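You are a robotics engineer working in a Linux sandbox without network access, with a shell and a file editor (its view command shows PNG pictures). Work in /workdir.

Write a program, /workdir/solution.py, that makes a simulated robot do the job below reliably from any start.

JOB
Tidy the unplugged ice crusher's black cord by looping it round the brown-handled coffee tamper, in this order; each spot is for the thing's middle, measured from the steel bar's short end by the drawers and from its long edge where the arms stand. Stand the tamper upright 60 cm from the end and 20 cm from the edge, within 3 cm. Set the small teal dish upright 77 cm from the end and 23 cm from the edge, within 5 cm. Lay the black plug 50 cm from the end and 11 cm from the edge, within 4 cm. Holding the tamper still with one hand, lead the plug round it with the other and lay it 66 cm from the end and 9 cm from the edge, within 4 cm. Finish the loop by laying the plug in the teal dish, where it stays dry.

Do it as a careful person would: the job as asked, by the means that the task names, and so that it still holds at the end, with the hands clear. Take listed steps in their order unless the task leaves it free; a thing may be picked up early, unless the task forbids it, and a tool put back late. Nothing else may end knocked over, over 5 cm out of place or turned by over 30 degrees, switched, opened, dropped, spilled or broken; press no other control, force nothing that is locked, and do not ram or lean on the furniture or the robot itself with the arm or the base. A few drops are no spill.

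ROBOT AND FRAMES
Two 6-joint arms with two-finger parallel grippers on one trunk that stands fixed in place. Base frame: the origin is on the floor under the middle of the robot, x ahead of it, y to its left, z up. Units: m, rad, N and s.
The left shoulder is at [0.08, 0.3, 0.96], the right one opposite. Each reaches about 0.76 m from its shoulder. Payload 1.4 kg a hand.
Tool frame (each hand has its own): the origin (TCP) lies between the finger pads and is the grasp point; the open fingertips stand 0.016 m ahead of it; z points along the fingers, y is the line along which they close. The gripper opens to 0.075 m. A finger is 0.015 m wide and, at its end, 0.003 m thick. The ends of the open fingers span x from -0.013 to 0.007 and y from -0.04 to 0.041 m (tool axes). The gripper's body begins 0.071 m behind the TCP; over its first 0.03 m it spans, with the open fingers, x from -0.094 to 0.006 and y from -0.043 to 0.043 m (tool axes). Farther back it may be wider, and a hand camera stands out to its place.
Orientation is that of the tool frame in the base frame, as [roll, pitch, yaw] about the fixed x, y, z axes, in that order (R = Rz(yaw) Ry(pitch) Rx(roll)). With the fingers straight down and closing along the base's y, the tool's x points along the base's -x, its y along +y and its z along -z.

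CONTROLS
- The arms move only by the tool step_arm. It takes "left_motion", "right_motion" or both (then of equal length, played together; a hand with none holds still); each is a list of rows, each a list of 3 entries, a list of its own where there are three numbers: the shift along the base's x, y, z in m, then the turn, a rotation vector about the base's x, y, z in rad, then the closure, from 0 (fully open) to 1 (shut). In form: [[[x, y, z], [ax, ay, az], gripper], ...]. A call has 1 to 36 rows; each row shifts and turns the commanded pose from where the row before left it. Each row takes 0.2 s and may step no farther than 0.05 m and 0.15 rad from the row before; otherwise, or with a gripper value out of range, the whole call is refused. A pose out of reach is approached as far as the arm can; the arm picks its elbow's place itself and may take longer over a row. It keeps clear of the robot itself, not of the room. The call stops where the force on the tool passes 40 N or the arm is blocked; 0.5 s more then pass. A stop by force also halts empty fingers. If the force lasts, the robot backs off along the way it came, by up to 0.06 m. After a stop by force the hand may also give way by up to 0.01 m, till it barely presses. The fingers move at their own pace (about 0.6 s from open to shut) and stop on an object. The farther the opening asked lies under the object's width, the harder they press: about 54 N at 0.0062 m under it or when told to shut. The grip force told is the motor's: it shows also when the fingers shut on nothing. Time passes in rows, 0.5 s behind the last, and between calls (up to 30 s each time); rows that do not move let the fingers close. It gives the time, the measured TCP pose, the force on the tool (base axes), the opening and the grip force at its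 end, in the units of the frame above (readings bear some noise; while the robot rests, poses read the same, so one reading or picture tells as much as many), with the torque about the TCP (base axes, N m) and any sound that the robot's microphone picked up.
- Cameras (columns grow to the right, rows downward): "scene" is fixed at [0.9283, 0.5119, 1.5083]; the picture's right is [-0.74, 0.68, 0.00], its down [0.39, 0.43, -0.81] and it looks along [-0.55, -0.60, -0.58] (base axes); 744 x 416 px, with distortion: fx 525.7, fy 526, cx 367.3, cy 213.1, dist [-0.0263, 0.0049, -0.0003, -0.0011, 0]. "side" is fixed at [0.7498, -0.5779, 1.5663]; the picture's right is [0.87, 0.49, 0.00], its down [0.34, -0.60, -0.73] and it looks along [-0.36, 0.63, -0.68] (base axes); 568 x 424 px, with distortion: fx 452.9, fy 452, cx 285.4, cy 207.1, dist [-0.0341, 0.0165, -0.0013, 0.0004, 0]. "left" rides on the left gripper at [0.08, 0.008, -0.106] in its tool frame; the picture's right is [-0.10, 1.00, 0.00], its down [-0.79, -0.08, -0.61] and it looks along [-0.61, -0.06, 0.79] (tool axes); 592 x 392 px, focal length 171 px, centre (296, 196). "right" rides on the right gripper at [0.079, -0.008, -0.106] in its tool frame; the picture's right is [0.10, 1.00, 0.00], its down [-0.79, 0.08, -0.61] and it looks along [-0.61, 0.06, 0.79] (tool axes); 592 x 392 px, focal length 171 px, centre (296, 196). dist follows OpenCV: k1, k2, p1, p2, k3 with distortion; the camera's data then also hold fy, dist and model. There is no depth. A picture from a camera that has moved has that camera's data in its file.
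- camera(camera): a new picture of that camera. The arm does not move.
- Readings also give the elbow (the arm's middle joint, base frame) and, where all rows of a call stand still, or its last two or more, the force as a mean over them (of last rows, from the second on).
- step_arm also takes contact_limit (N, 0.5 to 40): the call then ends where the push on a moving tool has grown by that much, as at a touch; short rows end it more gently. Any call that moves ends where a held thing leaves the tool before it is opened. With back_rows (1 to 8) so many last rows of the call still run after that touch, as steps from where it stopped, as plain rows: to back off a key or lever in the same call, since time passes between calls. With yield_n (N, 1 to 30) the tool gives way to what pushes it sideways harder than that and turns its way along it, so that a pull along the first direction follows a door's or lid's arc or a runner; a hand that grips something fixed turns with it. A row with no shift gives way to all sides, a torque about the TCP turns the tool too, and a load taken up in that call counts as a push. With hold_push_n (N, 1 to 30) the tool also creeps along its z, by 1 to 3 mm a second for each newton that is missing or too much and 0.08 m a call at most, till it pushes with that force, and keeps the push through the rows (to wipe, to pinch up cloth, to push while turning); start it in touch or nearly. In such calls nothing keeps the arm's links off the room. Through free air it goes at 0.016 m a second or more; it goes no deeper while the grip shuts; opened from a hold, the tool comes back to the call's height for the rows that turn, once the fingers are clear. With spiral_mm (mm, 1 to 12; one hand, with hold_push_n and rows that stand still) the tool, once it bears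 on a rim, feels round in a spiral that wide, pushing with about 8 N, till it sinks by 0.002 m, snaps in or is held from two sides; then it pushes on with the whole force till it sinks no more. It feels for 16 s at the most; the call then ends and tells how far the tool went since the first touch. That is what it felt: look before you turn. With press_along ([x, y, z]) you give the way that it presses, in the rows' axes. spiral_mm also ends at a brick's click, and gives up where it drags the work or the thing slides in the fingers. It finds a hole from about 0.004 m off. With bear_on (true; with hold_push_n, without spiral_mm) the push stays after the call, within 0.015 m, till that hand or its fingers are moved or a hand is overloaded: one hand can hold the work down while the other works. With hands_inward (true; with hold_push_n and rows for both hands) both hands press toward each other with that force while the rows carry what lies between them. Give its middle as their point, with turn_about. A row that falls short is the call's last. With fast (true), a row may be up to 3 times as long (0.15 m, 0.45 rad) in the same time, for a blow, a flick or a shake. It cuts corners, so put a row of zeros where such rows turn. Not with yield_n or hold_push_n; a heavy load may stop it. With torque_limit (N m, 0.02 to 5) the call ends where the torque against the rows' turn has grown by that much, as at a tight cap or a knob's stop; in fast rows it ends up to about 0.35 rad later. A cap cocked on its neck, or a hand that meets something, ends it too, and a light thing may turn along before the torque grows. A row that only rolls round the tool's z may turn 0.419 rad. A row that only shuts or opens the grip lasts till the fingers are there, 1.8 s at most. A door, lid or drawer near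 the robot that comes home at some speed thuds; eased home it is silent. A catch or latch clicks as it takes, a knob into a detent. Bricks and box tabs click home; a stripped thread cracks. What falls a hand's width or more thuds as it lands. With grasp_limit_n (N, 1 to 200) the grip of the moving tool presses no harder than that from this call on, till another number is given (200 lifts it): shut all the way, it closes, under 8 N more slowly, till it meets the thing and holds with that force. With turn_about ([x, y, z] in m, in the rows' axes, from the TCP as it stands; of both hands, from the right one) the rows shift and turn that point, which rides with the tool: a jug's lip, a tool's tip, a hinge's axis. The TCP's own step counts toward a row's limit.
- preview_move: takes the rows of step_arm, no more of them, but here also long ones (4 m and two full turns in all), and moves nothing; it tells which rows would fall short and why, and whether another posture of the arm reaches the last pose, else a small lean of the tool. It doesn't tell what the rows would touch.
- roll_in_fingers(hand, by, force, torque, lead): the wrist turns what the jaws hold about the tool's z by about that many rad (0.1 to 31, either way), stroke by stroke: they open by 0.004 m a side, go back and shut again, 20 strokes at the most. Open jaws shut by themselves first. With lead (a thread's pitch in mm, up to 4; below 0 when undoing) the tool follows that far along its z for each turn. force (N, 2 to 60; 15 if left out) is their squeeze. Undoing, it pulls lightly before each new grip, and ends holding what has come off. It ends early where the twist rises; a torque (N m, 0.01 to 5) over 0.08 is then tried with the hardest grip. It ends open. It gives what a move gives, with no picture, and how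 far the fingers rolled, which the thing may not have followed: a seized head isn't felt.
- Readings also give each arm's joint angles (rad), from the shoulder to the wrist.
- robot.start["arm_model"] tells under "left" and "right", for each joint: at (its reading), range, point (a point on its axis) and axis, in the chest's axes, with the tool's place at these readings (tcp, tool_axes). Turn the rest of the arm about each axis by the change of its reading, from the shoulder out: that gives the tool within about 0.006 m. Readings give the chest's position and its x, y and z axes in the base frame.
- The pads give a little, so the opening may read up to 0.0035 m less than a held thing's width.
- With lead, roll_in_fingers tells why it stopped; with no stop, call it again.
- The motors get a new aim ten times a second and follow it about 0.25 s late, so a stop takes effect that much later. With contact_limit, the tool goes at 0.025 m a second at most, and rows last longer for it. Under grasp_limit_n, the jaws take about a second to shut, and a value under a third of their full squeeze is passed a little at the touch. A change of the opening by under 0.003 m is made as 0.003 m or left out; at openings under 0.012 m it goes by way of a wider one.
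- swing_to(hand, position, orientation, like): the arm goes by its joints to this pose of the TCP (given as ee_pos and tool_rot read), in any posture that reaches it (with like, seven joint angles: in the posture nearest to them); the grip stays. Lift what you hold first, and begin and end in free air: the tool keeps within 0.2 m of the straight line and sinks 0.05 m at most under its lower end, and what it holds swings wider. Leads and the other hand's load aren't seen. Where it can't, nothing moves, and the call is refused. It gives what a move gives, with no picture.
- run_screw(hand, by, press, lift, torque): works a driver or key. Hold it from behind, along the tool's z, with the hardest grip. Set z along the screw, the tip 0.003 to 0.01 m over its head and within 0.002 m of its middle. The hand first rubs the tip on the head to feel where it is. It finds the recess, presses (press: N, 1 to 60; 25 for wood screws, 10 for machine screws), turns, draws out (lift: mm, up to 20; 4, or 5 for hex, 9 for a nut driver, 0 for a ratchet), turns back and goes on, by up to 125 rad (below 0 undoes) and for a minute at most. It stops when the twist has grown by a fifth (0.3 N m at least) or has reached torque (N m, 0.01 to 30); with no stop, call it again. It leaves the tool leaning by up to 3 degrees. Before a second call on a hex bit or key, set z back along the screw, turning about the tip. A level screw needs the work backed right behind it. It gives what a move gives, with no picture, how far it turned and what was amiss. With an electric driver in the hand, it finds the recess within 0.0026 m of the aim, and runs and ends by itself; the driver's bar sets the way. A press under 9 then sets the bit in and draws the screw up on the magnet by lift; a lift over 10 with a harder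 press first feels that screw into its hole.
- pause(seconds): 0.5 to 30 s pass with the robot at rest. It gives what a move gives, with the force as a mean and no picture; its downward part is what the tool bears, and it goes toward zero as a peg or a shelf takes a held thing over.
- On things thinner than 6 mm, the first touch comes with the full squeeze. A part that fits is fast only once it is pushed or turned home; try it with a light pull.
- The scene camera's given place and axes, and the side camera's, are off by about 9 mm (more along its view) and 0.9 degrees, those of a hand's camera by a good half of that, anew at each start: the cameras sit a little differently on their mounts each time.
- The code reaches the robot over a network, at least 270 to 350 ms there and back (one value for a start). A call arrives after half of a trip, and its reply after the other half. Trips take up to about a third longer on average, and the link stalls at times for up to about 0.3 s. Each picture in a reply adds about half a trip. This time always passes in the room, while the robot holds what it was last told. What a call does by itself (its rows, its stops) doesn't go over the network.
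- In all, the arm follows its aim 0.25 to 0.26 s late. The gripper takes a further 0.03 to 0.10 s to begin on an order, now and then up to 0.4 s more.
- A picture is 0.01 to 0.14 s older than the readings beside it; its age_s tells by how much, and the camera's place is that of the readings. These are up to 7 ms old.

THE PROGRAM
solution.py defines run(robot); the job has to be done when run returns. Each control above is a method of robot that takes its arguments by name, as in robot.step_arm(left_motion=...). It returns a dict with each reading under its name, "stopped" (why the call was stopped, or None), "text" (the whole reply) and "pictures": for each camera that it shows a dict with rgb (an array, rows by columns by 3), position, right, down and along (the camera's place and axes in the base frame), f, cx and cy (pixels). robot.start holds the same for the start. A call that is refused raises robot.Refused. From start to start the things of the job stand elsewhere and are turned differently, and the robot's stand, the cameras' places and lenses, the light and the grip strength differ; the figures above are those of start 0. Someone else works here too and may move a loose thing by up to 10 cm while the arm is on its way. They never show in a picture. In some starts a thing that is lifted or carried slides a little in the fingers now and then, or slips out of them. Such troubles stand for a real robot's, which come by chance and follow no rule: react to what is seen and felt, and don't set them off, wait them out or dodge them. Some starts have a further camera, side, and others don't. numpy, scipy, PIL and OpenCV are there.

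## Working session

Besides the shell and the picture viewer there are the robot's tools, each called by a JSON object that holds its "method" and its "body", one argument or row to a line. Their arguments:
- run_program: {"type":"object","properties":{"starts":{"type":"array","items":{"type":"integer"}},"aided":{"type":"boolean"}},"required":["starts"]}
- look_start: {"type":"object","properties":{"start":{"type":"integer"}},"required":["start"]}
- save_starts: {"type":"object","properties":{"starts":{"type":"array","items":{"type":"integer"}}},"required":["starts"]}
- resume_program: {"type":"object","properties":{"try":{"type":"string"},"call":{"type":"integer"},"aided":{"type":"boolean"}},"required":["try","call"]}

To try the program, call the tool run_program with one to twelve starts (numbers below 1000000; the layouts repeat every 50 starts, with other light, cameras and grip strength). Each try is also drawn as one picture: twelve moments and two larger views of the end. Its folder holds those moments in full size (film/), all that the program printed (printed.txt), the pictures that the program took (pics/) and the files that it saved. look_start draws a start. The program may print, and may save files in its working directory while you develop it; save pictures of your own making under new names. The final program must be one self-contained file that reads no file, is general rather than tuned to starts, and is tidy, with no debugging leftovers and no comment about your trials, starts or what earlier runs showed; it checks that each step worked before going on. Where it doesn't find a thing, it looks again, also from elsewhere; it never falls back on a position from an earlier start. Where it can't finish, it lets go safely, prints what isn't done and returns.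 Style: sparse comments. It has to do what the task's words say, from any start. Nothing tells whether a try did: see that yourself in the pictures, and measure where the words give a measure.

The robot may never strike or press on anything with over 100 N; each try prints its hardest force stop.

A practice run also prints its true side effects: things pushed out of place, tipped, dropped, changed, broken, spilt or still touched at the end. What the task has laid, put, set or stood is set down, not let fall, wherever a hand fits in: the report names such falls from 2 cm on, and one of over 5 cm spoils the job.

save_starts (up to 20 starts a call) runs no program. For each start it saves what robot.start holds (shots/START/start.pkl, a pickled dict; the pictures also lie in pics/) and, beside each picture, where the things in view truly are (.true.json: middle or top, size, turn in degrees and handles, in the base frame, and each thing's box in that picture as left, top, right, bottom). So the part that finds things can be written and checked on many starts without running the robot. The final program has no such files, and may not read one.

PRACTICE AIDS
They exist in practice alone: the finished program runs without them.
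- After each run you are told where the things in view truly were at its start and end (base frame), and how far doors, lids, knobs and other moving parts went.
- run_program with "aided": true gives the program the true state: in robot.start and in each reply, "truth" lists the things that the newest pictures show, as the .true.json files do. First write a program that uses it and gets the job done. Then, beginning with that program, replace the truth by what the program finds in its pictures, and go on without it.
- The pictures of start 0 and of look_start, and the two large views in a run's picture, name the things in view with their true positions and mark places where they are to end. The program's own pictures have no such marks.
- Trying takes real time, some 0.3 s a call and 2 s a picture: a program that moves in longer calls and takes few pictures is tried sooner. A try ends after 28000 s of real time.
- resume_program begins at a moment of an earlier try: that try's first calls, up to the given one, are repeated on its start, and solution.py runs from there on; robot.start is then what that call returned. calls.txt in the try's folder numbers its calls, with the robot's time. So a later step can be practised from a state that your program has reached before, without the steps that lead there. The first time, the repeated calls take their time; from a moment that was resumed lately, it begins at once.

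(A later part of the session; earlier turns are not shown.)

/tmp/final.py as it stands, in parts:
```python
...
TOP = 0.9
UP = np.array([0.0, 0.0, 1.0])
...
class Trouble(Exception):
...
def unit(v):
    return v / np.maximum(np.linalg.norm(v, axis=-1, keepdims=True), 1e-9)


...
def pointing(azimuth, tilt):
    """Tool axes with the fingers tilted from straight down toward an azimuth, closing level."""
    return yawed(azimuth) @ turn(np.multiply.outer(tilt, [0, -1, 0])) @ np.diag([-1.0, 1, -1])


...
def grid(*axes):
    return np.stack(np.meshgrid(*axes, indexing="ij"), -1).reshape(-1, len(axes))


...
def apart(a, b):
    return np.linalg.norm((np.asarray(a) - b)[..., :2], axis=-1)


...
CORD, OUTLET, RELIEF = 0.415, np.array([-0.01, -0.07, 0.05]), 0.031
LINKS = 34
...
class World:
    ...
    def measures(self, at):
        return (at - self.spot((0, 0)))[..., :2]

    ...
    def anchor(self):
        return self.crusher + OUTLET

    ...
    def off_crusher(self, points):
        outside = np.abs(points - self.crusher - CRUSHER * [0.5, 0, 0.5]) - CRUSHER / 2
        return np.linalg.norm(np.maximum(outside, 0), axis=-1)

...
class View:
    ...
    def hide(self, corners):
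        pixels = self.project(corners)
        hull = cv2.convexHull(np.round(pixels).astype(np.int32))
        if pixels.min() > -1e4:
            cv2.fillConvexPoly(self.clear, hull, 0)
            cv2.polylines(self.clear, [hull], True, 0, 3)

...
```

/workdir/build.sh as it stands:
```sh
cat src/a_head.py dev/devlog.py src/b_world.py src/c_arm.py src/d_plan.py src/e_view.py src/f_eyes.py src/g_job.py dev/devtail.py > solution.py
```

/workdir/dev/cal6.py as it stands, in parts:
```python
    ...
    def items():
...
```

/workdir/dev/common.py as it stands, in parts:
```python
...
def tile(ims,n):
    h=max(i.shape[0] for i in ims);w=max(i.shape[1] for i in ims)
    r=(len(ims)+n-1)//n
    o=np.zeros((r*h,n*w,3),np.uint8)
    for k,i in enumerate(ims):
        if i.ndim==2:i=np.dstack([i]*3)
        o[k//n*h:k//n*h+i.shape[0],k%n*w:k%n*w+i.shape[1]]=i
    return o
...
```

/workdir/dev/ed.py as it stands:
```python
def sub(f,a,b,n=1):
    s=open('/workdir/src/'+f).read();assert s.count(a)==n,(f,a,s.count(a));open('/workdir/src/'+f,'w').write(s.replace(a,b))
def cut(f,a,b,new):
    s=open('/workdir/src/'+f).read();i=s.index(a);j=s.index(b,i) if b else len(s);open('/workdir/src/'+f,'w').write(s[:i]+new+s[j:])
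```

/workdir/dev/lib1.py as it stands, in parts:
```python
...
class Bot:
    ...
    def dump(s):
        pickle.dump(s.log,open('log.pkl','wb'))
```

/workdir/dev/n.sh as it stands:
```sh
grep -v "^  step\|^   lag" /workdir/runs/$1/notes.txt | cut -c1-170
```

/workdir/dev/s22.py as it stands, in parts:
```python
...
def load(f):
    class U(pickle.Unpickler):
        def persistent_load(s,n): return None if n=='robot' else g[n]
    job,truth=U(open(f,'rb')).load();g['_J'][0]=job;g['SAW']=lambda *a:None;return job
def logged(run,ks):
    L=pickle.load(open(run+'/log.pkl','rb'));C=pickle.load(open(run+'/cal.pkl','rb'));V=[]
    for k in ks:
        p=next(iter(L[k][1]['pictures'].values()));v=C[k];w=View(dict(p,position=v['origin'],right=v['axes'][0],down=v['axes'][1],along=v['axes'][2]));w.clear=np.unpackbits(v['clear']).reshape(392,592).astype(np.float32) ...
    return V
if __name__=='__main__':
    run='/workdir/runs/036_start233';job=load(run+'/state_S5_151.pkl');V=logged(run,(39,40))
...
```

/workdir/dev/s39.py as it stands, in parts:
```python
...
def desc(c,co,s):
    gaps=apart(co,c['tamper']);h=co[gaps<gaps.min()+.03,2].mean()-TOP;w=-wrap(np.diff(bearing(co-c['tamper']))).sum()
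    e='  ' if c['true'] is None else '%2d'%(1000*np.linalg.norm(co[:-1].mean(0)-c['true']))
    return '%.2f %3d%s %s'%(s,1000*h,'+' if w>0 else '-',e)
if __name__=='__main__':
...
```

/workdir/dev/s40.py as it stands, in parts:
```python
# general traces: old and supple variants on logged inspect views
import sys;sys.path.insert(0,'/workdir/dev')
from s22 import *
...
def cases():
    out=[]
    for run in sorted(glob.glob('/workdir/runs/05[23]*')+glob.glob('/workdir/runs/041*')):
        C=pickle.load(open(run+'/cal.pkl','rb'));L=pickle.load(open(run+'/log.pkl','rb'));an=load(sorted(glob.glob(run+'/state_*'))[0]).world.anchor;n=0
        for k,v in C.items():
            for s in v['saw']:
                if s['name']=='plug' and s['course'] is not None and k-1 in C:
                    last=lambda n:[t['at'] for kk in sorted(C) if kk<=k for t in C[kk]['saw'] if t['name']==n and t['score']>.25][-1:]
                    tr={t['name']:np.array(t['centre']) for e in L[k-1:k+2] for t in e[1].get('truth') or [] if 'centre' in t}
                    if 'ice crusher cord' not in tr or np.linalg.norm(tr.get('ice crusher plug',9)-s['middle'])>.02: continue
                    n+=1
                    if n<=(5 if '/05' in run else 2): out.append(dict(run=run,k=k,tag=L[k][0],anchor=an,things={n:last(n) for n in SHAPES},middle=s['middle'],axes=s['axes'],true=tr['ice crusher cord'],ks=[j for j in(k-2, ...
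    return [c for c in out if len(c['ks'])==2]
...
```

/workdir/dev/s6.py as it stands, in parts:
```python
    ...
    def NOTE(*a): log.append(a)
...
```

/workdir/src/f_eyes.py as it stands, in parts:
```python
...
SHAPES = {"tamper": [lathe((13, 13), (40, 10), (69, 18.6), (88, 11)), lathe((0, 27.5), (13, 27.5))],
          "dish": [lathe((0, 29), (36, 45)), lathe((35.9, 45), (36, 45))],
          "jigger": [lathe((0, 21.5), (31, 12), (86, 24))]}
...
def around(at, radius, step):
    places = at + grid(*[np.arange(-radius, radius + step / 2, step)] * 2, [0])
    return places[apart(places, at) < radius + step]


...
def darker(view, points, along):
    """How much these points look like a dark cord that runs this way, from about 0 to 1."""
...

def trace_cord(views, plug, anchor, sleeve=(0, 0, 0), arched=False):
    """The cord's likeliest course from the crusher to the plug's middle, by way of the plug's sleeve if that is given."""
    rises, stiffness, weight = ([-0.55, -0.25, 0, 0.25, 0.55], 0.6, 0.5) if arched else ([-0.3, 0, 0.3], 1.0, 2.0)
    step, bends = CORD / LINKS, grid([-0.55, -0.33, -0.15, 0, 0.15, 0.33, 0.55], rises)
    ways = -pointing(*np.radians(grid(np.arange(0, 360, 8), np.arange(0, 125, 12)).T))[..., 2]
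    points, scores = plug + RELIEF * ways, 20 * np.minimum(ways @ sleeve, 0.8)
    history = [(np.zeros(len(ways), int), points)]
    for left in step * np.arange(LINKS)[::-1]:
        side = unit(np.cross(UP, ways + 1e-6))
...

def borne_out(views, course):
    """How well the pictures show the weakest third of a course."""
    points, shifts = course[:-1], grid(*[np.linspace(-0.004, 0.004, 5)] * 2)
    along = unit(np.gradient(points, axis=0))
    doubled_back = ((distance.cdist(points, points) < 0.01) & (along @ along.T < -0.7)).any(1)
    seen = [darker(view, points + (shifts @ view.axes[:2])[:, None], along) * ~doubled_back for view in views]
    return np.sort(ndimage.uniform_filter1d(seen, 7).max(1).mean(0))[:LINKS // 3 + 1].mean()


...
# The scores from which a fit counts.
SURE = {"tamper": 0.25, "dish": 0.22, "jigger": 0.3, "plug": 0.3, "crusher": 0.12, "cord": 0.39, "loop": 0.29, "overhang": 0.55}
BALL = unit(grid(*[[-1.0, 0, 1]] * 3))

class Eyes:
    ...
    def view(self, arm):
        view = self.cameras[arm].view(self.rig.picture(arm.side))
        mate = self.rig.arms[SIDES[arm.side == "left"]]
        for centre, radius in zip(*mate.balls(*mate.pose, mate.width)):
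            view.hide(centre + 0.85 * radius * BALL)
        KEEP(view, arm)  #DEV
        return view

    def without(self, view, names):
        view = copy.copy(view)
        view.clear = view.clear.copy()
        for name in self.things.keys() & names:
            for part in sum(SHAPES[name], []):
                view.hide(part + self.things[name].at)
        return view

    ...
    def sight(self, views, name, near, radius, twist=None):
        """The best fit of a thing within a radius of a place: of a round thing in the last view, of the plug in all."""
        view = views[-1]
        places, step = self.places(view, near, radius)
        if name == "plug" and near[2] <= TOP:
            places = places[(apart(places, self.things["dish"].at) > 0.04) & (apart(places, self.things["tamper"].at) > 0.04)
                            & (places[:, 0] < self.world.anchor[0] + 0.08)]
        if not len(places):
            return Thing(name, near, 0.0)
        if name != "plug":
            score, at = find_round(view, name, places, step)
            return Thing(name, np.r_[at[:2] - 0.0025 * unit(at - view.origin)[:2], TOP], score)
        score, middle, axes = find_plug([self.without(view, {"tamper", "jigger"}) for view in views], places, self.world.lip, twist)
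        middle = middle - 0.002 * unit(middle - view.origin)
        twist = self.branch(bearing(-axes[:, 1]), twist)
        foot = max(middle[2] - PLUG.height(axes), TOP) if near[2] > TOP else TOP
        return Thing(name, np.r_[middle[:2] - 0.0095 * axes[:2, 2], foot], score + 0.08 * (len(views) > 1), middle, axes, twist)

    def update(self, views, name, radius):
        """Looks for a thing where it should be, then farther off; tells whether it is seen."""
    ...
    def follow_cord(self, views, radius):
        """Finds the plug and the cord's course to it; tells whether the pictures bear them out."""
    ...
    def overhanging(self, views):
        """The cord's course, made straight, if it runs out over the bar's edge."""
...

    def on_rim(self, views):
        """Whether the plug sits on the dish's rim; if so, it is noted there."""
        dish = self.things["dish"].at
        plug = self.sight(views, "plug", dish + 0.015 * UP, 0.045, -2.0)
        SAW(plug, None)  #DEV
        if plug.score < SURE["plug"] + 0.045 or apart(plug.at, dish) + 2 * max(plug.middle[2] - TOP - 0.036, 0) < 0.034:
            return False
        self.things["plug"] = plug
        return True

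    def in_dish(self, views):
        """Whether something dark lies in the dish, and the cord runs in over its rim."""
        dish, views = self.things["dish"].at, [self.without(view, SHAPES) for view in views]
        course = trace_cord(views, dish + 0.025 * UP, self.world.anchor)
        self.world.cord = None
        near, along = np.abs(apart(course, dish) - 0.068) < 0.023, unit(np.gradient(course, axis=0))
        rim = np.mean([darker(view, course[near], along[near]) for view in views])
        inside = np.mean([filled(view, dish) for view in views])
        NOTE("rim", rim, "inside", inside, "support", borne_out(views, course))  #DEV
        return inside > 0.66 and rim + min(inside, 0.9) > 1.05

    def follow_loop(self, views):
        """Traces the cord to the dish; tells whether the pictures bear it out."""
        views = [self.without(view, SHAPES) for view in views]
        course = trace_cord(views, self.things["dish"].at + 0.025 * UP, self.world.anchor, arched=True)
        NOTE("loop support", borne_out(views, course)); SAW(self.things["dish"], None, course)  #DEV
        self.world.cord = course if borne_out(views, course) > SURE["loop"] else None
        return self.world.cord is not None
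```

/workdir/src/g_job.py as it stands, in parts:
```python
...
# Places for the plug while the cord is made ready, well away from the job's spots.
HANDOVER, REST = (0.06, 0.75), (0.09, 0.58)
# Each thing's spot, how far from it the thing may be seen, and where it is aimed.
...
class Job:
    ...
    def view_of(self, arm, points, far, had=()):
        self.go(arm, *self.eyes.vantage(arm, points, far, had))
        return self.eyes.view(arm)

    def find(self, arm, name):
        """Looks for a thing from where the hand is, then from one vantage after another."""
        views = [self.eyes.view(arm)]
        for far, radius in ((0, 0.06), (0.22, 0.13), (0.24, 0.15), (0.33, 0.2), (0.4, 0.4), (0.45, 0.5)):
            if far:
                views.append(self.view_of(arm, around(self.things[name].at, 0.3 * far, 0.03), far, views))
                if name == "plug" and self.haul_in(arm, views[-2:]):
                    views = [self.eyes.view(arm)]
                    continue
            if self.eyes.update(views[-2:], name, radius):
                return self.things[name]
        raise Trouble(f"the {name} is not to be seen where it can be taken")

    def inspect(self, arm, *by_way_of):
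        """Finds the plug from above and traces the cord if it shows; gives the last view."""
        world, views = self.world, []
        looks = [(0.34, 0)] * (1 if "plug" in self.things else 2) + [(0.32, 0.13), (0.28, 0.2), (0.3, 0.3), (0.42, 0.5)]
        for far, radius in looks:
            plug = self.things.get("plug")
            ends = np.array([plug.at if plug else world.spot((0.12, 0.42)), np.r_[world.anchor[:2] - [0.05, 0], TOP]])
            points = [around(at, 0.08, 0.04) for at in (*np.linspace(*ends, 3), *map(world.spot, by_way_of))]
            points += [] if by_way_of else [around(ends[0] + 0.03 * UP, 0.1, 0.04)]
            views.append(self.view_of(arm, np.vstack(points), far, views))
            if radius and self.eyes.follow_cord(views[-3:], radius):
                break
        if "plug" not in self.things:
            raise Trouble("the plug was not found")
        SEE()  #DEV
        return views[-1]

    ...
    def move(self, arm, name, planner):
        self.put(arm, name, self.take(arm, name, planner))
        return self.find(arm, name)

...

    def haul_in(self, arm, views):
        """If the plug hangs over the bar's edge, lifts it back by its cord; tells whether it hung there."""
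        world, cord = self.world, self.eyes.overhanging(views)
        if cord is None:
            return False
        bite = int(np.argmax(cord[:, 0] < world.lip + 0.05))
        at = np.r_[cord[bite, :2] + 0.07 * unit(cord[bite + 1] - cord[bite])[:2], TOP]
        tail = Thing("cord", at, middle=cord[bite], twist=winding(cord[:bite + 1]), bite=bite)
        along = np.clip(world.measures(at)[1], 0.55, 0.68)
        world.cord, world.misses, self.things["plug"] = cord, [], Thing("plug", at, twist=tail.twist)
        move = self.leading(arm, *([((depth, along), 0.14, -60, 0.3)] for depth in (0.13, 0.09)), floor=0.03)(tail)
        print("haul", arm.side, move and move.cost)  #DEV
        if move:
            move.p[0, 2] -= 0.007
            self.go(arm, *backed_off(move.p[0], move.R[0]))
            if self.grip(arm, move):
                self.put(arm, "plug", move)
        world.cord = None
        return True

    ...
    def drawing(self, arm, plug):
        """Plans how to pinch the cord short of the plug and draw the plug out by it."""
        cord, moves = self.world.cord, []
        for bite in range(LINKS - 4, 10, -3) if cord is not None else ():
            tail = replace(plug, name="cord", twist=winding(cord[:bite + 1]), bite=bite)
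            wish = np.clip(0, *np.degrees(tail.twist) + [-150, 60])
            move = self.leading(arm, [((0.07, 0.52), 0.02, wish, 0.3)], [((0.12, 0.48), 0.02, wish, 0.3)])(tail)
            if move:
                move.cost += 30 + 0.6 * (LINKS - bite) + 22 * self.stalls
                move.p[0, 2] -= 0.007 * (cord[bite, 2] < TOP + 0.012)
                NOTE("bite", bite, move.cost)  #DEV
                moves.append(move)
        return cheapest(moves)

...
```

```bash
cd /workdir && sh dev/n.sh 054_start368 | awk '/== S3/{p=1} p' | head -70; grep -n "held thing\|left the tool" runs/054_start368/notes.txt | cut -c1-260; S=320 python3 dev/sc.py "054_start368:bend,S3,start"
```

```text
== S3 call 171
twists [-48. -48. -78. -48. -48.] lean [0. 0. 0. 0. 0.] 2.862
plan plug right 2.862 tilt 56.0 y [-0.67   0.729  0.138]
saw 43 plug 0.52 [ 85 580] was [ 78 573] -40 err [-4.  1.]
saw 46 plug 0.25 [221 419] was [198 464] -70 err [ 198. -114.]
overhang 0.25 [0.015 0.52 ]
saw 47 plug 0.21 [203 481] was [198 464] -85 err [180. -52.]
overhang 0.25 [0.015 0.216]
saw 48 plug 0.25 [218 479] was [198 464] -82 err [196. -54.]
overhang 0.25 [0.015 0.518]
saw 49 plug 0.26 [217 470] was [198 464] -82 err [195. -63.]
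overhang 0.25 [0.015 0.216]
saw 50 plug 0.26 [216 468] was [198 464] -61 err [194. -65.]
overhang 0.25 [0.015 0.216]
saw 51 plug 0.24 [215 465] was [198 464] -64 err [193. -68.]
lips [array([ 0.366     , -0.02293264,  0.9       ]), array([ 0.37      , -0.60977703,  0.9       ]), array([ 0.372     , -0.69069447,  0.9       ])]
edges err [-1.  6.]
saw 54 tamper 0.38 [212 602] was None  err [-1.  1.]
saw 54 dish 0.48 [232 781] was None  err [-2.  0.]
saw 54 jigger 0.52 [ 97 286] was None  err [1. 0.]
== start call 207
saw 57 plug 0.28 [ 30 537] was None -42 err [6. 6.]
saw 58 plug 0.35 [320 620] was None 9 err [297.  89.]
sleeve 0.09 -4 free 0.27 -124
cord 0.27 -124 plug 9
saw 58 plug 0.35 [320 620] was None 9 err [297.  89.]
saw 59 plug 0.24 [331 659] was [320 620] 1 err [307. 128.]
saw 60 plug 0.24 [299 583] was [320 620] 36 err [275.  52.]
start [320 620] th 9 true [ 23 537  25]
== S3 call 222
way fails
way fails
way fails
lips [array([ 0.366     , -0.02584213,  0.9       ]), array([ 0.369     , -0.60913045,  0.9       ]), array([ 0.372    , -0.6925704,  0.9      ])]
edges err [-1.  5.]
saw 64 tamper 0.39 [211 601] was None  err [-2. -1.]
saw 64 dish 0.49 [232 782] was None  err [-2. -0.]
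saw 64 jigger 0.54 [ 95 287] was None  err [-1. -0.]
== start call 230
saw 67 plug 0.25 [301 563] was None 93 err [277.  31.]
saw 68 plug 0.32 [284 599] was None -78 err [260.  67.]
sleeve 0.26 -92 free 0.3 -76
cord 0.26 -92 plug -78
saw 68 plug 0.32 [284 599] was None -78 err [260.  67.]
saw 69 plug 0.26 [259 801] was None -205 err [235. 269.]
saw 70 plug 0.27 [185 757] was None -68 err [161. 225.]
79:  step right 5 t 98.2 [0.6226, -0.3125, 0.9537] F [0.9, -0.6, -1.4] w 0.0 42.0 stopped in row 5 (right hand): the held thing left the tool; the commanded pose is now the measured one stopped in row 5 (right hand): the held thing left the tool; the commanded
300:  step right 5 t 355.8 [0.5414, -0.2367, 0.9603] F [0.9, 0.2, -0.2] w 0.0 41.8 stopped in row 5 (right hand): the held thing left the tool; the commanded pose is now the measured one stopped in row 5 (right hand): the held thing left the tool; the commande
```

View /workdir/view/m.png

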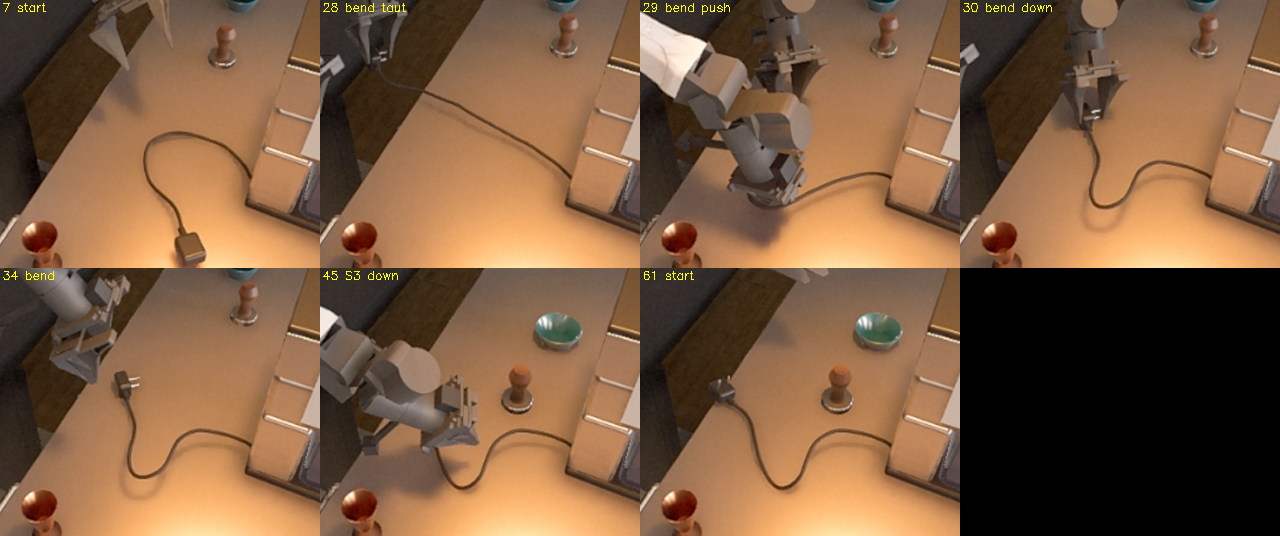

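```bash
cd /workdir && S=320 R=.24 python3 dev/zc.py 054_start368:46-51,57-60,67-70
```

```text
(no output)
```

View /workdir/view/m.png

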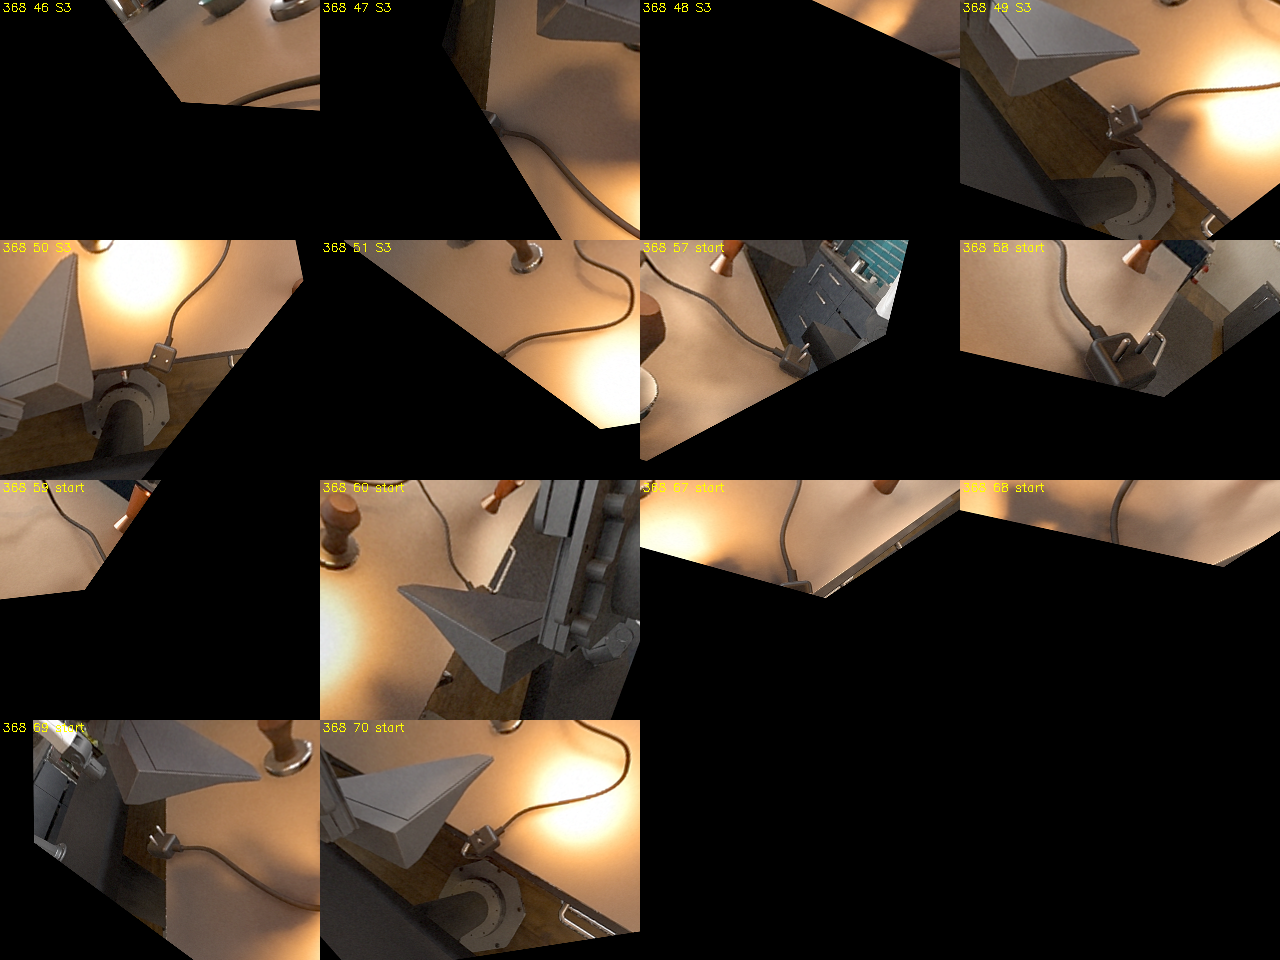

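```bash
cd /workdir && cat > dev/s41.py <<'EOF'
# free-ended trace from the crusher on logged views
import sys;sys.path.insert(0,'/workdir/dev')
from s22 import *
import glob,re
from multiprocessing import Pool
def outward(views, anchor, high=.5, stiff=.6, beam=2000, lip=0, vert=(-.55,-.25,0,.25,.55), fade=0):
    step, bends = CORD / LINKS, grid([-0.55, -0.33, -0.15, 0, 0.15, 0.33, 0.55], vert)
    g=grid(np.linspace(-.008,.008,3),np.linspace(-.016,.016,9),np.linspace(-.008,.008,5));w=unit(grid([-1],[-.4,0,.4],[-.4,0,.4]))
    points=np.repeat(anchor+g,len(w),0);ways=np.tile(w,(len(g),1));scores=np.zeros(len(ways))
    history = [(np.zeros(len(ways), int), points)]
    for left in step * np.arange(LINKS)[::-1]:
        side = unit(np.cross(UP, ways + 1e-6))
        turned = unit(ways[:, None] + bends @ np.stack([side, np.cross(ways, side)], 1))
        turned[..., 2] = np.maximum(turned[..., 2], np.minimum(TOP + 0.0035 - points[:, 2:], 0) / step)
        came, turned = np.repeat(np.arange(len(ways)), len(bends)), unit(turned.reshape(-1, 3))
        ends = points[came] + step * turned
        gains = np.mean([darker(view, ends - share * step * turned, turned) for view in views for share in (0, 0.5)], 0)
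        gains = np.minimum(gains, np.where((ends[:, 0] > anchor[0] - 0.012) & (np.abs(ends[:, 1] - anchor[1] - 0.07) < 0.11), 0.2 if left>CORD-.03 else -.2, 1))
        gains = np.where(ends[:,0]<lip+.004,.2,gains)
        scores = scores[came] + gains - stiff * ((turned - ways[came]) ** 2).sum(1) - high * np.minimum(ends[:, 2] - TOP, 0.08)
        order = np.argsort(-scores)[:6*beam]
        cells = np.round(np.c_[ends[order] / [0.004, 0.004, 0.008], 3 * turned[order]]) @ (211.0 ** np.arange(6))
        order = order[np.sort(np.unique(cells, return_index=True)[1])[:beam]]
        points, ways, scores = ends[order], turned[order], scores[order]
        history.append((came[order], points))
    k, course = 0, []
    for came, points in reversed(history):
        course.append(points[k]);k = came[k]
    course=course[::-1]
    return np.array(course+[course[-1]+RELIEF*ways[0]])
def cases():
    out=[]
    for run in sorted(glob.glob('/workdir/runs/05[234]*')):
        C=pickle.load(open(run+'/cal.pkl','rb'));L=pickle.load(open(run+'/log.pkl','rb'));W=load(sorted(glob.glob(run+'/state_*'))[0]).world;n=0;tags=set()
        for k,v in C.items():
            if not any(s['name']=='plug' and s['course'] is not None for s in v['saw']) and not (run.endswith('368') and k in(49,50,51,60,70)): continue
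            last=lambda n:[t['at'] for kk in sorted(C) if kk<=k for t in C[kk]['saw'] if t['name']==n and t['score']>.25][-1:]
            tr={t['name']:np.array(t['centre']) for e in L[max(k-4,0):k+2] for t in e[1].get('truth') or [] if 'centre' in t}
            ks=[j for j in(k-2,k-1,k) if j in C and L[j][0]==L[k][0] and C[j]['origin'][2]>1.1 and set(L[j][1]['pictures'])==set(L[k][1]['pictures'])][-2:]
            if 'ice crusher plug' not in tr or len(ks)<2 or (L[k][0] in tags or len(tags)>2) and not(run.endswith('368') and k>45): continue
            tags.add(L[k][0]);out.append(dict(run=run,k=k,tag=L[k][0],anchor=W.anchor,lip=W.lip,things={n:last(n) for n in SHAPES},true=tr['ice crusher plug'],ks=ks))
    return out
def views(c):
    V=logged(c['run'],c['ks'])
    for v in V:
        for n,ats in c['things'].items():
            for at in ats:
                for part in sum(SHAPES[n],[]): v.hide(part+at)
    return V
VAR={'a':{},'b':dict(high=2,stiff=1,vert=(-.3,0,.3))}
def one(c):
    V=views(c);out=[]
    for kw in VAR.values():
        co=outward(V,c['anchor'],lip=c['lip'],**kw);out.append((borne_out(V,co),1000*apart(co[-1],c['true']),co))
    return out
if __name__=='__main__':
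    cs=cases();print(len(cs),flush=True)
    with Pool(2) as p: R=p.map(one,cs)
    pickle.dump((cs,R),open('/tmp/R41.pkl','wb'))
    for i,(c,r) in enumerate(zip(cs,R)):
        if max(x[1] for x in r)>35 or c['run'].endswith('368'): print(i,c['run'][14:17],c['run'][-3:],c['k'],c['tag'],' | '.join('%.2f %3d'%x[:2] for x in r))
    R=np.array([[x[:2] for x in r] for r in R]);print(np.median(R[:,:,1],0),(R[:,:,1]<35).sum(0),((R[:,:,1]>35)&(R[:,:,0]>.39)).sum(0),((R[:,:,1]<35)&(R[:,:,0]>.39)).sum(0))
EOF
time OMP_NUM_THREADS=1 python3 dev/s41.py
```

```text
73
0 052 255 6 start 0.41  98 | 0.54  20
4 052 303 30 hand0 0.59 105 | 0.58  38
5 052 303 74 hand1 0.51 163 | 0.54  23
7 052 304 29 hand0 0.42  14 | 0.36  39
11 052 305 25 hand1 0.52  43 | 0.55  20
12 052 312 6 start 0.26 100 | 0.49  20
13 052 312 42 S3 0.55  92 | 0.21 196
15 052 327 17 hand0 0.45 128 | 0.74   4
17 052 329 6 start 0.44  15 | 0.44  85
18 052 329 18 hand0 0.54  21 | 0.14 434
19 052 329 27 bend 0.52 192 | 0.24 476
20 052 346 6 start 0.13 457 | 0.12 458
22 052 346 30 hand1 0.68  19 | 0.47 148
26 053 346 6 start 0.13 436 | 0.13 445
28 053 346 25 hand1 0.10 412 | 0.42  65
31 053 351 27 bend 0.42 261 | 0.57  16
34 053 355 24 hand1 0.47  50 | 0.46  46
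35 053 358 6 start 0.36  39 | 0.33 126
36 053 358 26 bend 0.60  16 | 0.55  39
38 053 362 6 start 0.44  19 | 0.41 290
39 053 362 48 S3 0.60  29 | 0.61  37
40 054 356 6 start 0.77  28 | 0.70  42
43 054 357 6 start 0.42  70 | 0.52  73
47 054 359 17 hand0 0.45  16 | 0.45  37
56 054 368 6 start 0.65   6 | 0.63  15
57 054 368 17 hand0 0.42 204 | 0.25 285
58 054 368 24 hand1 0.62  20 | 0.59  19
59 054 368 49 S3 0.21 387 | 0.20 376
60 054 368 50 S3 0.69  12 | 0.70   9
61 054 368 51 S3 0.66  13 | 0.66  20
62 054 368 68 start 0.61   1 | 0.64   9
63 054 368 70 start 0.73   5 | 0.70  10
64 054 369 6 start 0.17 467 | 0.14 524
65 054 369 17 hand0 0.61 190 | 0.11 575
68 054 370 17 hand0 0.46  59 | 0.42  71
69 054 370 24 hand1 0.45 337 | 0.45 382
70 054 371 6 start 0.48  38 | 0.41  58
[18.69339092 21.84719538] [51 48] [15 14] [51 47]
real	2m33.946s
user	4m33.935s
sys	0m3.643s
```

```bash
cd /workdir && cp -r src src_v11 && cat > /tmp/e3.py <<'EOF'
import sys; sys.path.insert(0,'/workdir/dev')
from ed import *
cut('f_eyes.py',"def trace_cord(","def borne_out(",'''def grow_cord(views, anchor, points, ways, scores, outlook):
    """The likeliest chain of links from any of these beginnings, back to front; `outlook` rates where a link leads."""
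    step, bends = CORD / LINKS, grid([-0.55, -0.33, -0.15, 0, 0.15, 0.33, 0.55], [-0.55, -0.25, 0, 0.25, 0.55])
    history = [(np.zeros(len(ways), int), points)]
    for left in step * np.arange(LINKS)[::-1]:
        side = unit(np.cross(UP, ways + 1e-6))
        turned = unit(ways[:, None] + bends @ np.stack([side, np.cross(ways, side)], 1))
        turned[..., 2] = np.maximum(turned[..., 2], np.minimum(TOP + 0.0035 - points[:, 2:], 0) / step)
        came, turned = np.repeat(np.arange(len(ways)), len(bends)), unit(turned.reshape(-1, 3))
        ends = points[came] + step * turned
        gains = np.mean([darker(view, ends - share * step * turned, turned) for view in views for share in (0, 0.5)], 0)
        gains = np.minimum(gains, np.where((ends[:, 0] > anchor[0] - 0.012) & (np.abs(ends[:, 1] - anchor[1] - 0.07) < 0.09), 0.2, 1))
        scores = scores[came] + gains - 0.6 * ((turned - ways[came]) ** 2).sum(1) - 0.5 * np.minimum(ends[:, 2] - TOP, 0.08)
        order = np.argsort(-scores - outlook(ends, turned, left))[:12000]
        cells = np.round(np.c_[ends[order] / [0.004, 0.004, 0.008], 3 * turned[order]]) @ (211.0 ** np.arange(6))
        order = order[np.sort(np.unique(cells, return_index=True)[1])[:2000]]
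        points, ways, scores = ends[order], turned[order], scores[order]
        history.append((came[order], points))
    k, course = 0, []
    for came, points in reversed(history):
        course.append(points[k])
        k = came[k]
    return np.array(course)


def trace_cord(views, plug, anchor, sleeve=(0, 0, 0)):
    """The cord's likeliest course from the crusher to the plug's middle, by way of the plug's sleeve if that is given."""
    def outlook(ends, ways, left):
        last = min(left, 0.03)
        short = np.linalg.norm(anchor - [last, 0, 0] - ends, axis=1) - (left - last)
        return 2 * ways[:, 0] * (left < 0.02) - 120 * np.maximum(short - 0.012, 0)
    ways = -pointing(*np.radians(grid(np.arange(0, 360, 8), np.arange(0, 125, 12)).T))[..., 2]
    return np.vstack([grow_cord(views, anchor, plug + RELIEF * ways, ways, 20 * np.minimum(ways @ sleeve, 0.8), outlook), plug])


def trace_out(views, anchor):
    """The cord's likeliest course from the crusher to wherever it ends."""
    def outlook(ends, ways, left):
        return -40 * np.maximum(ends[:, 0] - anchor[0] + min(CORD - left, 0.02), 0) * (np.abs(ends[:, 1] - anchor[1] - 0.07) < 0.11)
    seeds = grid([-0.008, 0, 0.008], np.linspace(-0.016, 0.016, 9), np.linspace(-0.008, 0.008, 5), [-1], *[[-0.4, 0, 0.4]] * 2)
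    course = grow_cord(views, anchor, anchor + seeds[:, :3], unit(seeds[:, 3:]), np.zeros(len(seeds)), outlook)[::-1]
    return np.vstack([course, course[-1] + RELIEF * unit(course[-1] - course[-2])])


''')
sub('f_eyes.py',", self.world.anchor, arched=True)",", self.world.anchor)")
EOF
python3 /tmp/e3.py && sh build.sh && cat > dev/s42.py <<'EOF'
import sys;sys.path.insert(0,'/workdir/dev')
from s41 import *
cs,R0=pickle.load(open('/tmp/R41.pkl','rb'))
def one(c):
    V=views(c);co=trace_out(V,c['anchor']);return borne_out(V,co),1000*apart(co[-1],c['true']),1000*(co[-1,0]-c['lip']),1000*(c['true'][0]-c['lip'])
with Pool(2) as p: R=np.array(p.map(one,cs))
for i,(c,r) in enumerate(zip(cs,R)):
    if r[1]>35 and r[0]>.39 or r[2]<35: print(i,c['run'][14:17],c['run'][-3:],c['k'],c['tag'],'%.2f err %3d lip %d true %d'%tuple(r))
print(np.median(R[:,1]),(R[:,1]<35).sum(),((R[:,1]>35)&(R[:,0]>.39)).sum(),((R[:,1]<35)&(R[:,0]>.39)).sum(),((R[:,1]>35)&(R[:,0]>.5)).sum(),((R[:,1]<35)&(R[:,0]>.5)).sum())
EOF
time OMP_NUM_THREADS=1 python3 dev/s42.py
```

```text
4 052 303 30 hand0 0.59 err 105 lip 197 true 155
5 052 303 74 hand1 0.42 err 134 lip 277 true 148
11 052 305 25 hand1 0.52 err  43 lip 58 true 48
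13 052 312 42 S3 0.55 err  92 lip 78 true 100
19 052 329 27 bend 0.52 err 192 lip 265 true 73
28 053 346 25 hand1 0.58 err 180 lip 232 true 75
30 053 351 18 hand0 0.57 err   4 lip 27 true 22
31 053 351 27 bend 0.42 err 261 lip 260 true 61
34 053 355 24 hand1 0.47 err  50 lip 87 true 42
41 054 356 19 hand0 0.73 err  11 lip 12 true 9
43 054 357 6 start 0.44 err  53 lip 280 true 230
57 054 368 17 hand0 0.42 err 204 lip 81 true 269
60 054 368 50 S3 0.69 err  12 lip -2 true 7
61 054 368 51 S3 0.66 err  13 lip 0 true 7
62 054 368 68 start 0.61 err   1 lip 7 true 7
63 054 368 70 start 0.73 err   5 lip 9 true 7
65 054 369 17 hand0 0.63 err 253 lip 248 true 54
68 054 370 17 hand0 0.56 err  24 lip -1 true 21
69 054 370 24 hand1 0.45 err 339 lip 238 true 34
70 054 371 6 start 0.48 err  36 lip 215 true 233
18.594070857149763 54 13 53 6 45
real	1m28.819s
user	2m38.624s
sys	0m2.639s
```

```bash
cd /workdir && cat runs/04[0-3]*/printed.txt runs/05*/printed.txt | grep -E "^(hand|bend)" | python3 -c "
import sys,re,numpy as np
H=[];B=[]
for l in sys.stdin:
    m=re.search(r'true \[\s*(-?\d+)\s+(-?\d+)\s+(-?\d+)',l)
    if m: (H if l[0]=='h' else B).append([int(x) for x in m.groups()])
H=np.array(H);B=np.array(B)
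print(len(H),sorted(H[H[:,1]>690][:,0].tolist()));print(sorted(H[(H[:,1]<=690)&(H[:,0]<70)].tolist()));print(sorted(B[:,0].tolist()))"; grep -l "^haul" runs/0[45]*/printed.txt
```

```text
105 [26, 41, 42, 46, 47, 47, 48, 48, 50, 50, 51, 52, 54, 54, 54, 55, 55, 56, 57, 58, 59, 60, 60, 61, 62, 62, 65, 67, 68, 71, 71, 76, 79, 80, 81, 82, 89, 90, 91, 92, 93, 93, 94, 95, 96, 97, 99, 101, 106, 112, 113, 117, 169]
[[38, 509, 21], [61, 530, 19], [64, 620, 18], [69, 577, 18]]
[43, 48, 48, 58, 64, 67, 68, 68, 74, 74, 74, 77, 77, 77, 78, 78, 79, 79, 80, 80, 82, 83, 83, 83, 84, 84, 84, 84, 84, 85, 85, 85, 85, 86, 86, 87, 87, 88, 90, 90, 90, 91, 91, 92, 94, 95, 96, 102, 105]
```

```bash
cd /workdir && cat runs/04[0-3]*/notes.txt runs/05*/notes.txt | awk '/^== /{t=$2} t=="start" && /plug .* was None/' | uniq | python3 -c "
import sys,re,numpy as np
T=[];F=[]
for l in sys.stdin:
    m=re.search(r'plug ([\d.]+) \[\s*(-?\d+)\s+(-?\d+)\].*err \[\s*(-?[\d.]+)\s+(-?[\d.]+)',l)
    if m:
        s,u,v,a,b=map(float,m.groups());(T if np.hypot(a,b)<30 else F).append((s,int(u),int(v)))
print(sorted({t for t in T})[:24],len(set(T)));print(sorted(set(F)))"
```

```text
[(0.28, 30, 537), (0.29, 167, 506), (0.31, 118, 450), (0.31, 167, 510), (0.31, 208, 461), (0.31, 210, 460), (0.31, 253, 376), (0.31, 256, 386), (0.31, 292, 419), (0.32, 121, 452), (0.33, 119, 452), (0.33, 158, 353), (0.33, 172, 348), (0.33, 206, 464), (0.33, 253, 378), (0.34, 212, 508), (0.34, 253, 376), (0.34, 296, 420), (0.35, 120, 454), (0.35, 211, 464), (0.35, 296, 419), (0.35, 302, 417), (0.35, 313, 394), (0.36, 161, 412)] 81
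[(0.25, 263, 943), (0.25, 301, 563), (0.26, 259, 801), (0.27, 185, 757), (0.27, 265, 933), (0.27, 305, 669), (0.28, 222, 922), (0.29, 294, 554), (0.31, 266, 636), (0.31, 491, 829), (0.32, 13, 560), (0.32, 284, 599), (0.35, 320, 620), (0.36, 14, 558), (0.36, 273, 580), (0.49, 342, 352)]
```

```bash
cd /workdir && cat > /tmp/e4.py <<'EOF'
import sys; sys.path.insert(0,'/workdir/dev')
from ed import *
sub('f_eyes.py','''    def on_rim(self, views):''','''    def at_edge(self, views):
        """The cord's course if it ends on the bar's edge, where the plug hardly shows against the floor."""
        views = [self.without(view, SHAPES) for view in views]
        course = trace_out(views, self.world.anchor)
        NOTE("out", borne_out(views, course), self.world.measures(course[-1]))  #DEV
        return course if course[-1, 0] < self.world.lip + 0.03 and borne_out(views, course) > SURE["edge"] else None

    def on_rim(self, views):''')
sub('f_eyes.py','''"loop": 0.29, "overhang": 0.55}''','''"loop": 0.29,
        "overhang": 0.55, "edge": 0.45}''')
sub('f_eyes.py','''        middle = middle - 0.002 * unit(middle - view.origin)
''','''        middle = middle - 0.002 * unit(middle - view.origin)
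        score -= 0.06 * (self.world.off_crusher(middle) < 0.07 and middle[1] > self.world.anchor[1] + 0.02)
''')
cut('g_job.py',"    def find(self","    def inspect(self",'''    def find(self, arm, name, hauls=2):
        """Looks for a thing from where the hand is, then from one vantage after another."""
        views, at, may_haul = [self.eyes.view(arm)], self.things[name].at, name == "plug" and hauls
        for far, radius in ((0, 0.06), (0.22, 0.13), (0.24, 0.15), (0.33, 0.2), (0.4, 0.4), (0.45, 0.5), (0.36, 0.5)):
            wide = may_haul and far > 0.3
            if far:
                points = around(at, 0.3 * far, 0.03)
                edge = around(np.r_[self.world.lip + 0.03, at[1:]], 0.3 * far, 0.04)
                views.append(self.view_of(arm, np.vstack([points, edge]) if wide else points, far, views))
                if may_haul and self.haul_in(arm, self.eyes.overhanging(views[-2:])):
                    return self.find(arm, name, hauls - 1)
            if self.eyes.update(views[-2:], name, radius):
                return self.things[name]
            if wide and self.haul_in(arm, self.eyes.at_edge(views[-2:])):
                return self.find(arm, name, hauls - 1)
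        raise Trouble(f"the {name} is not to be seen where it can be taken")

''')
sub('g_job.py','''            if radius and self.eyes.follow_cord(views[-3:], radius):
                break
''','''            if radius and self.eyes.follow_cord(views[-3:], radius):
                break
            if radius and "plug" not in self.things and self.haul_in(arm, self.eyes.at_edge(views[-2:])):
                self.find(arm, "plug")
                return self.inspect(arm, *by_way_of)
''')
cut('g_job.py',"    def haul_in(self","        at = np.r_[cord[bite, :2]",'''    def haul_in(self, arm, cord):
        """Lifts a plug back from the bar's edge by its cord, if that was seen to run there; tells whether it was."""
        if cord is None:
            return False
        world = self.world
        bite = min(int(np.flatnonzero(cord[:, 0] > world.lip + 0.04)[-1]), LINKS - 3)
''')
sub('g_job.py','''            move.p[0, 2] -= 0.007
            self.go''','''            move.p[0, 2] -= 0.007 * (cord[bite, 2] < TOP + 0.012)
            self.go''')
sub('g_job.py',"HANDOVER, REST = (0.06, 0.75)","HANDOVER, REST = (0.068, 0.75)")
EOF
python3 /tmp/e4.py && sh build.sh && cat dev/rs.py && grep -n "356\.\|355\.\|357\." runs/054_start368/calls.txt | cut -c1-150; ls runs/054_start368/*.pkl
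```

```text
# rs.py RUN TAG CODE: prepare a resume
import sys,glob,json
f=sorted(glob.glob(f'/workdir/runs/*{sys.argv[1]}/state_{sys.argv[2]}_*.pkl'))[int(sys.argv[4]) if len(sys.argv)>4 else -1];json.dump(dict(state=f,code=sys.argv[3]),open('/workdir/dev/resume.json','w'));print(f)
183:183 355.8 s step_arm
184:184 356.1 s camera
runs/054_start368/cal.pkl
runs/054_start368/log.pkl
runs/054_start368/state_S3_171.pkl
runs/054_start368/state_S3_222.pkl
runs/054_start368/state_bend_94.pkl
runs/054_start368/state_hand0_35.pkl
runs/054_start368/state_hand1_56.pkl
runs/054_start368/state_park_17.pkl
```

```bash
cd /workdir && python3 dev/rs.py 054_start368 S3 "
job.right.closure=1.0;job.rig.fingers(job.right,OPEN);job.withdraw(job.right,0)
job.things['plug'].at=job.world.spot((.198,.464));job.world.cord=None
job.find(job.right,'plug');SEE('found');job.lay_first();TAG('S4');job.lead_round();TAG('S5');job.finish_loop()" 0
```

```text
/workdir/runs/054_start368/state_S3_171.pkl
```

{"method": "resume_program", "body": {
  "try": "runs/054_start368",
  "call": 184,
  "aided": true
}}

```text
start 368: the program ran to its end; ended at 629 s after 142 calls; force stops 0; side effects: olive dish tipped; picture: runs/055_start368/film.png
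truly, at the start (base frame, m): coffee tamper middle [0.551, 0.117, 0.944], turned -170.0 degrees; steel bar top top [0.73, 0.45, 0.9], turned -90.0 degrees; olive dish middle [0.533, 0.315, 0.918], turned -118.0 degrees; ice crusher plug middle [0.632, -0.307, 0.921], turned -138.0 degrees; copper jigger middle [0.45, -0.4, 0.943], turned 90.0 degrees; ice crusher cord middle [0.58, -0.163, 0.915]; spoon drawer middle [0.573, -0.4, 0.722], slid to 0.0 (shut 0.0, open 0.46); juice carton middle [0.462, 0.328, 0.596], turned -89.0 degrees; juice carton middle [0.465, 0.238, 0.596], turned -92.0 degrees; juice carton middle [0.462, 0.121, 0.596], turned -93.0 degrees; ice maker flap middle [0.341, 0.665, 0.671], turned to -0.0 degrees (shut 0.0, open 95.0); juice cupboard door middle [0.36, 0.139, 0.474], turned to 0.0 degrees (shut 0.0, open 105.0)
truly, at the end (base frame, m): coffee tamper middle [0.568, -0.086, 0.944], turned -169.0 degrees; steel bar top top [0.73, 0.45, 0.9], turned -90.0 degrees; olive dish middle [0.574, 0.061, 0.934], turned -135.0 degrees; ice crusher plug middle [0.567, 0.046, 0.932], turned 154.0 degrees; copper jigger middle [0.45, -0.401, 0.943], turned 89.0 degrees; ice crusher middle [0.795, -0.1, 1.06], turned 90.0 degrees; ice crusher cord middle [0.549, -0.11, 0.927]; ice crusher hopper drawer middle [0.827, -0.1, 1.161], slid to 0.0 (shut 0.0, open 0.17); crushed ice bin middle [0.839, -0.1, 0.973], turned 90.0 degrees; teaspoon middle [0.442, -0.275, 0.692], turned -78.0 degrees
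truly, parts that move: spoon drawer slides from 0 (shut) to 460 (open) mm: 0 at the start, 0 to 0 on the way, 0 at the end; ice maker flap turns from 0 (shut) to 95 (open) degrees: -0 at the start, -0 to -0 on the way, -0 at the end; juice cupboard door turns from 0 (shut) to 105 (open) degrees: 0 at the start, 0 to 0 on the way, 0 at the end; ice crusher hopper drawer slides from 0 (shut) to 170 (open) mm: 0 at the start, 0 to 0 on the way, 0 at the end; napkin drawer slides from 0 (shut) to 460 (open) mm: 0 at the start, 0 to 0 on the way, 0 at the end
haul right 4.9255452461441225
carry d pose is now the measured one
arch [196 593] 66
Stopped: the dish is not to be seen where it can be taken
S3 [111 497] th -49 true [110 501  23]
S4 [ 76 659] th -77 true [ 76 665  23]
```

```bash
cd /workdir; awk '/== S5/{p=1} p' runs/055_start368/notes.txt | cut -c1-190 | head -34; S=320 python3 dev/sc.py "055_start368:S3,S4,S5"
```

```text
== S5 call 110
twists [ -77.  -87.  -87. -117. -117.] lean [ 0.  0.  0. 14.  8.] 1.058
plan plug left 1.058 tilt 20.0 y [0.918 0.275 0.287]
  step left 11 t 577.7 [0.4205, -0.0221, 1.0078] F [-5.6, 6.1, -3.6] w 0.075 0.0 
saw 31 plug 0.41 [ 71 658] was [ 76 659] -80 err [-4. -3.]
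  step left 3 t 580.4 [0.4203, -0.0224, 1.0079] F [-4.0, 4.4, -2.5] w 0.075 0.1 
  step left 4 t 582.1 [0.4209, -0.0241, 0.9571] F [-2.7, 5.4, -2.1] w 0.075 0.0 
  step left 2 t 583.4 [0.4269, -0.0279, 0.9379] F [3.7, -4.2, 2.0] w 0.075 0.1 
  step left 3 t 585.1 [0.4272, -0.0276, 0.9379] F [0.1, -1.1, 0.7] w 0.037 54.7 
  step left 2 t 586.9 [0.427, -0.0276, 0.965] F [-4.8, 5.0, -3.0] w 0.037 53.1 
  step left 5 t 588.8 [0.4498, -0.0092, 0.9733] F [-0.6, -0.5, -1.8] w 0.037 52.7 
   lag [-0.002 -0.001 -0.01 ]
  step left 5 t 590.6 [0.4885, 0.0393, 0.9714] F [6.5, -4.5, 1.0] w 0.037 53.1 
   lag [-0.003 -0.001 -0.012]
  step left 5 t 592.5 [0.5283, 0.0706, 0.9821] F [-9.7, 5.3, -5.3] w 0.037 53.2 
   lag [-0.004 -0.001 -0.001]
  step left 5 t 594.5 [0.5775, 0.0909, 0.9778] F [-1.9, 0.7, -1.7] w 0.0 39.2 stopped in row 5 (left hand): the held thing left the tool; the commanded pose is now the measured one stopped i
  step left 3 t 596.7 [0.5774, 0.0902, 0.9778] F [-0.8, 0.4, -1.3] w 0.024 0.0 
  step left 6 t 598.7 [0.5606, 0.0992, 1.0326] F [-5.3, 2.2, -3.0] w 0.024 0.1 
  step left 3 t 600.6 [0.5595, 0.0998, 1.0364] F [-1.1, 0.3, -0.9] w 0.074 0.0 
  step left 14 t 604.4 [0.5001, 0.1019, 1.0529] F [9.3, -4.0, 4.7] w 0.074 0.0 
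saw 34 tamper 0.42 [206 605] was [211 601]  err [-6.  2.]
saw 34 dish 0.08 [210 733] was [224 782]  err [ -9. -17.]
  step left 2 t 606.4 [0.5253, 0.1455, 1.0307] F [-4.1, 1.1, -1.8] w 0.074 0.1 
saw 35 dish 0.11 [224 727] was [224 782]  err [  6. -23.]
  step left 16 t 611.2 [0.593, 0.024, 1.0344] F [-7.4, 6.1, -3.3] w 0.074 0.0 
saw 36 dish 0.11 [208 744] was [224 782]  err [-10.  -6.]
  step left 4 t 613.6 [0.5466, -0.0065, 1.0256] F [2.2, -2.9, -0.8] w 0.074 0.1 
saw 37 dish 0.08 [222 736] was [224 782]  err [  4. -14.]
  step left 4 t 616.0 [0.5617, 0.0473, 1.1408] F [5.0, -3.3, 2.6] w 0.074 0.0 
saw 38 dish 0.08 [207 751] was [224 782]  err [-11.   1.]
  step left 7 t 619.0 [0.5425, 0.2081, 1.2068] F [-7.4, 1.7, -7.5] w 0.074 0.1 
saw 39 dish 0.14 [189 760] was [224 782]  err [-29.  10.]
  step left 14 t 623.7 [0.41, 0.1072, 1.1941] F [4.3, -2.0, 7.0] w 0.074 0.1 
```

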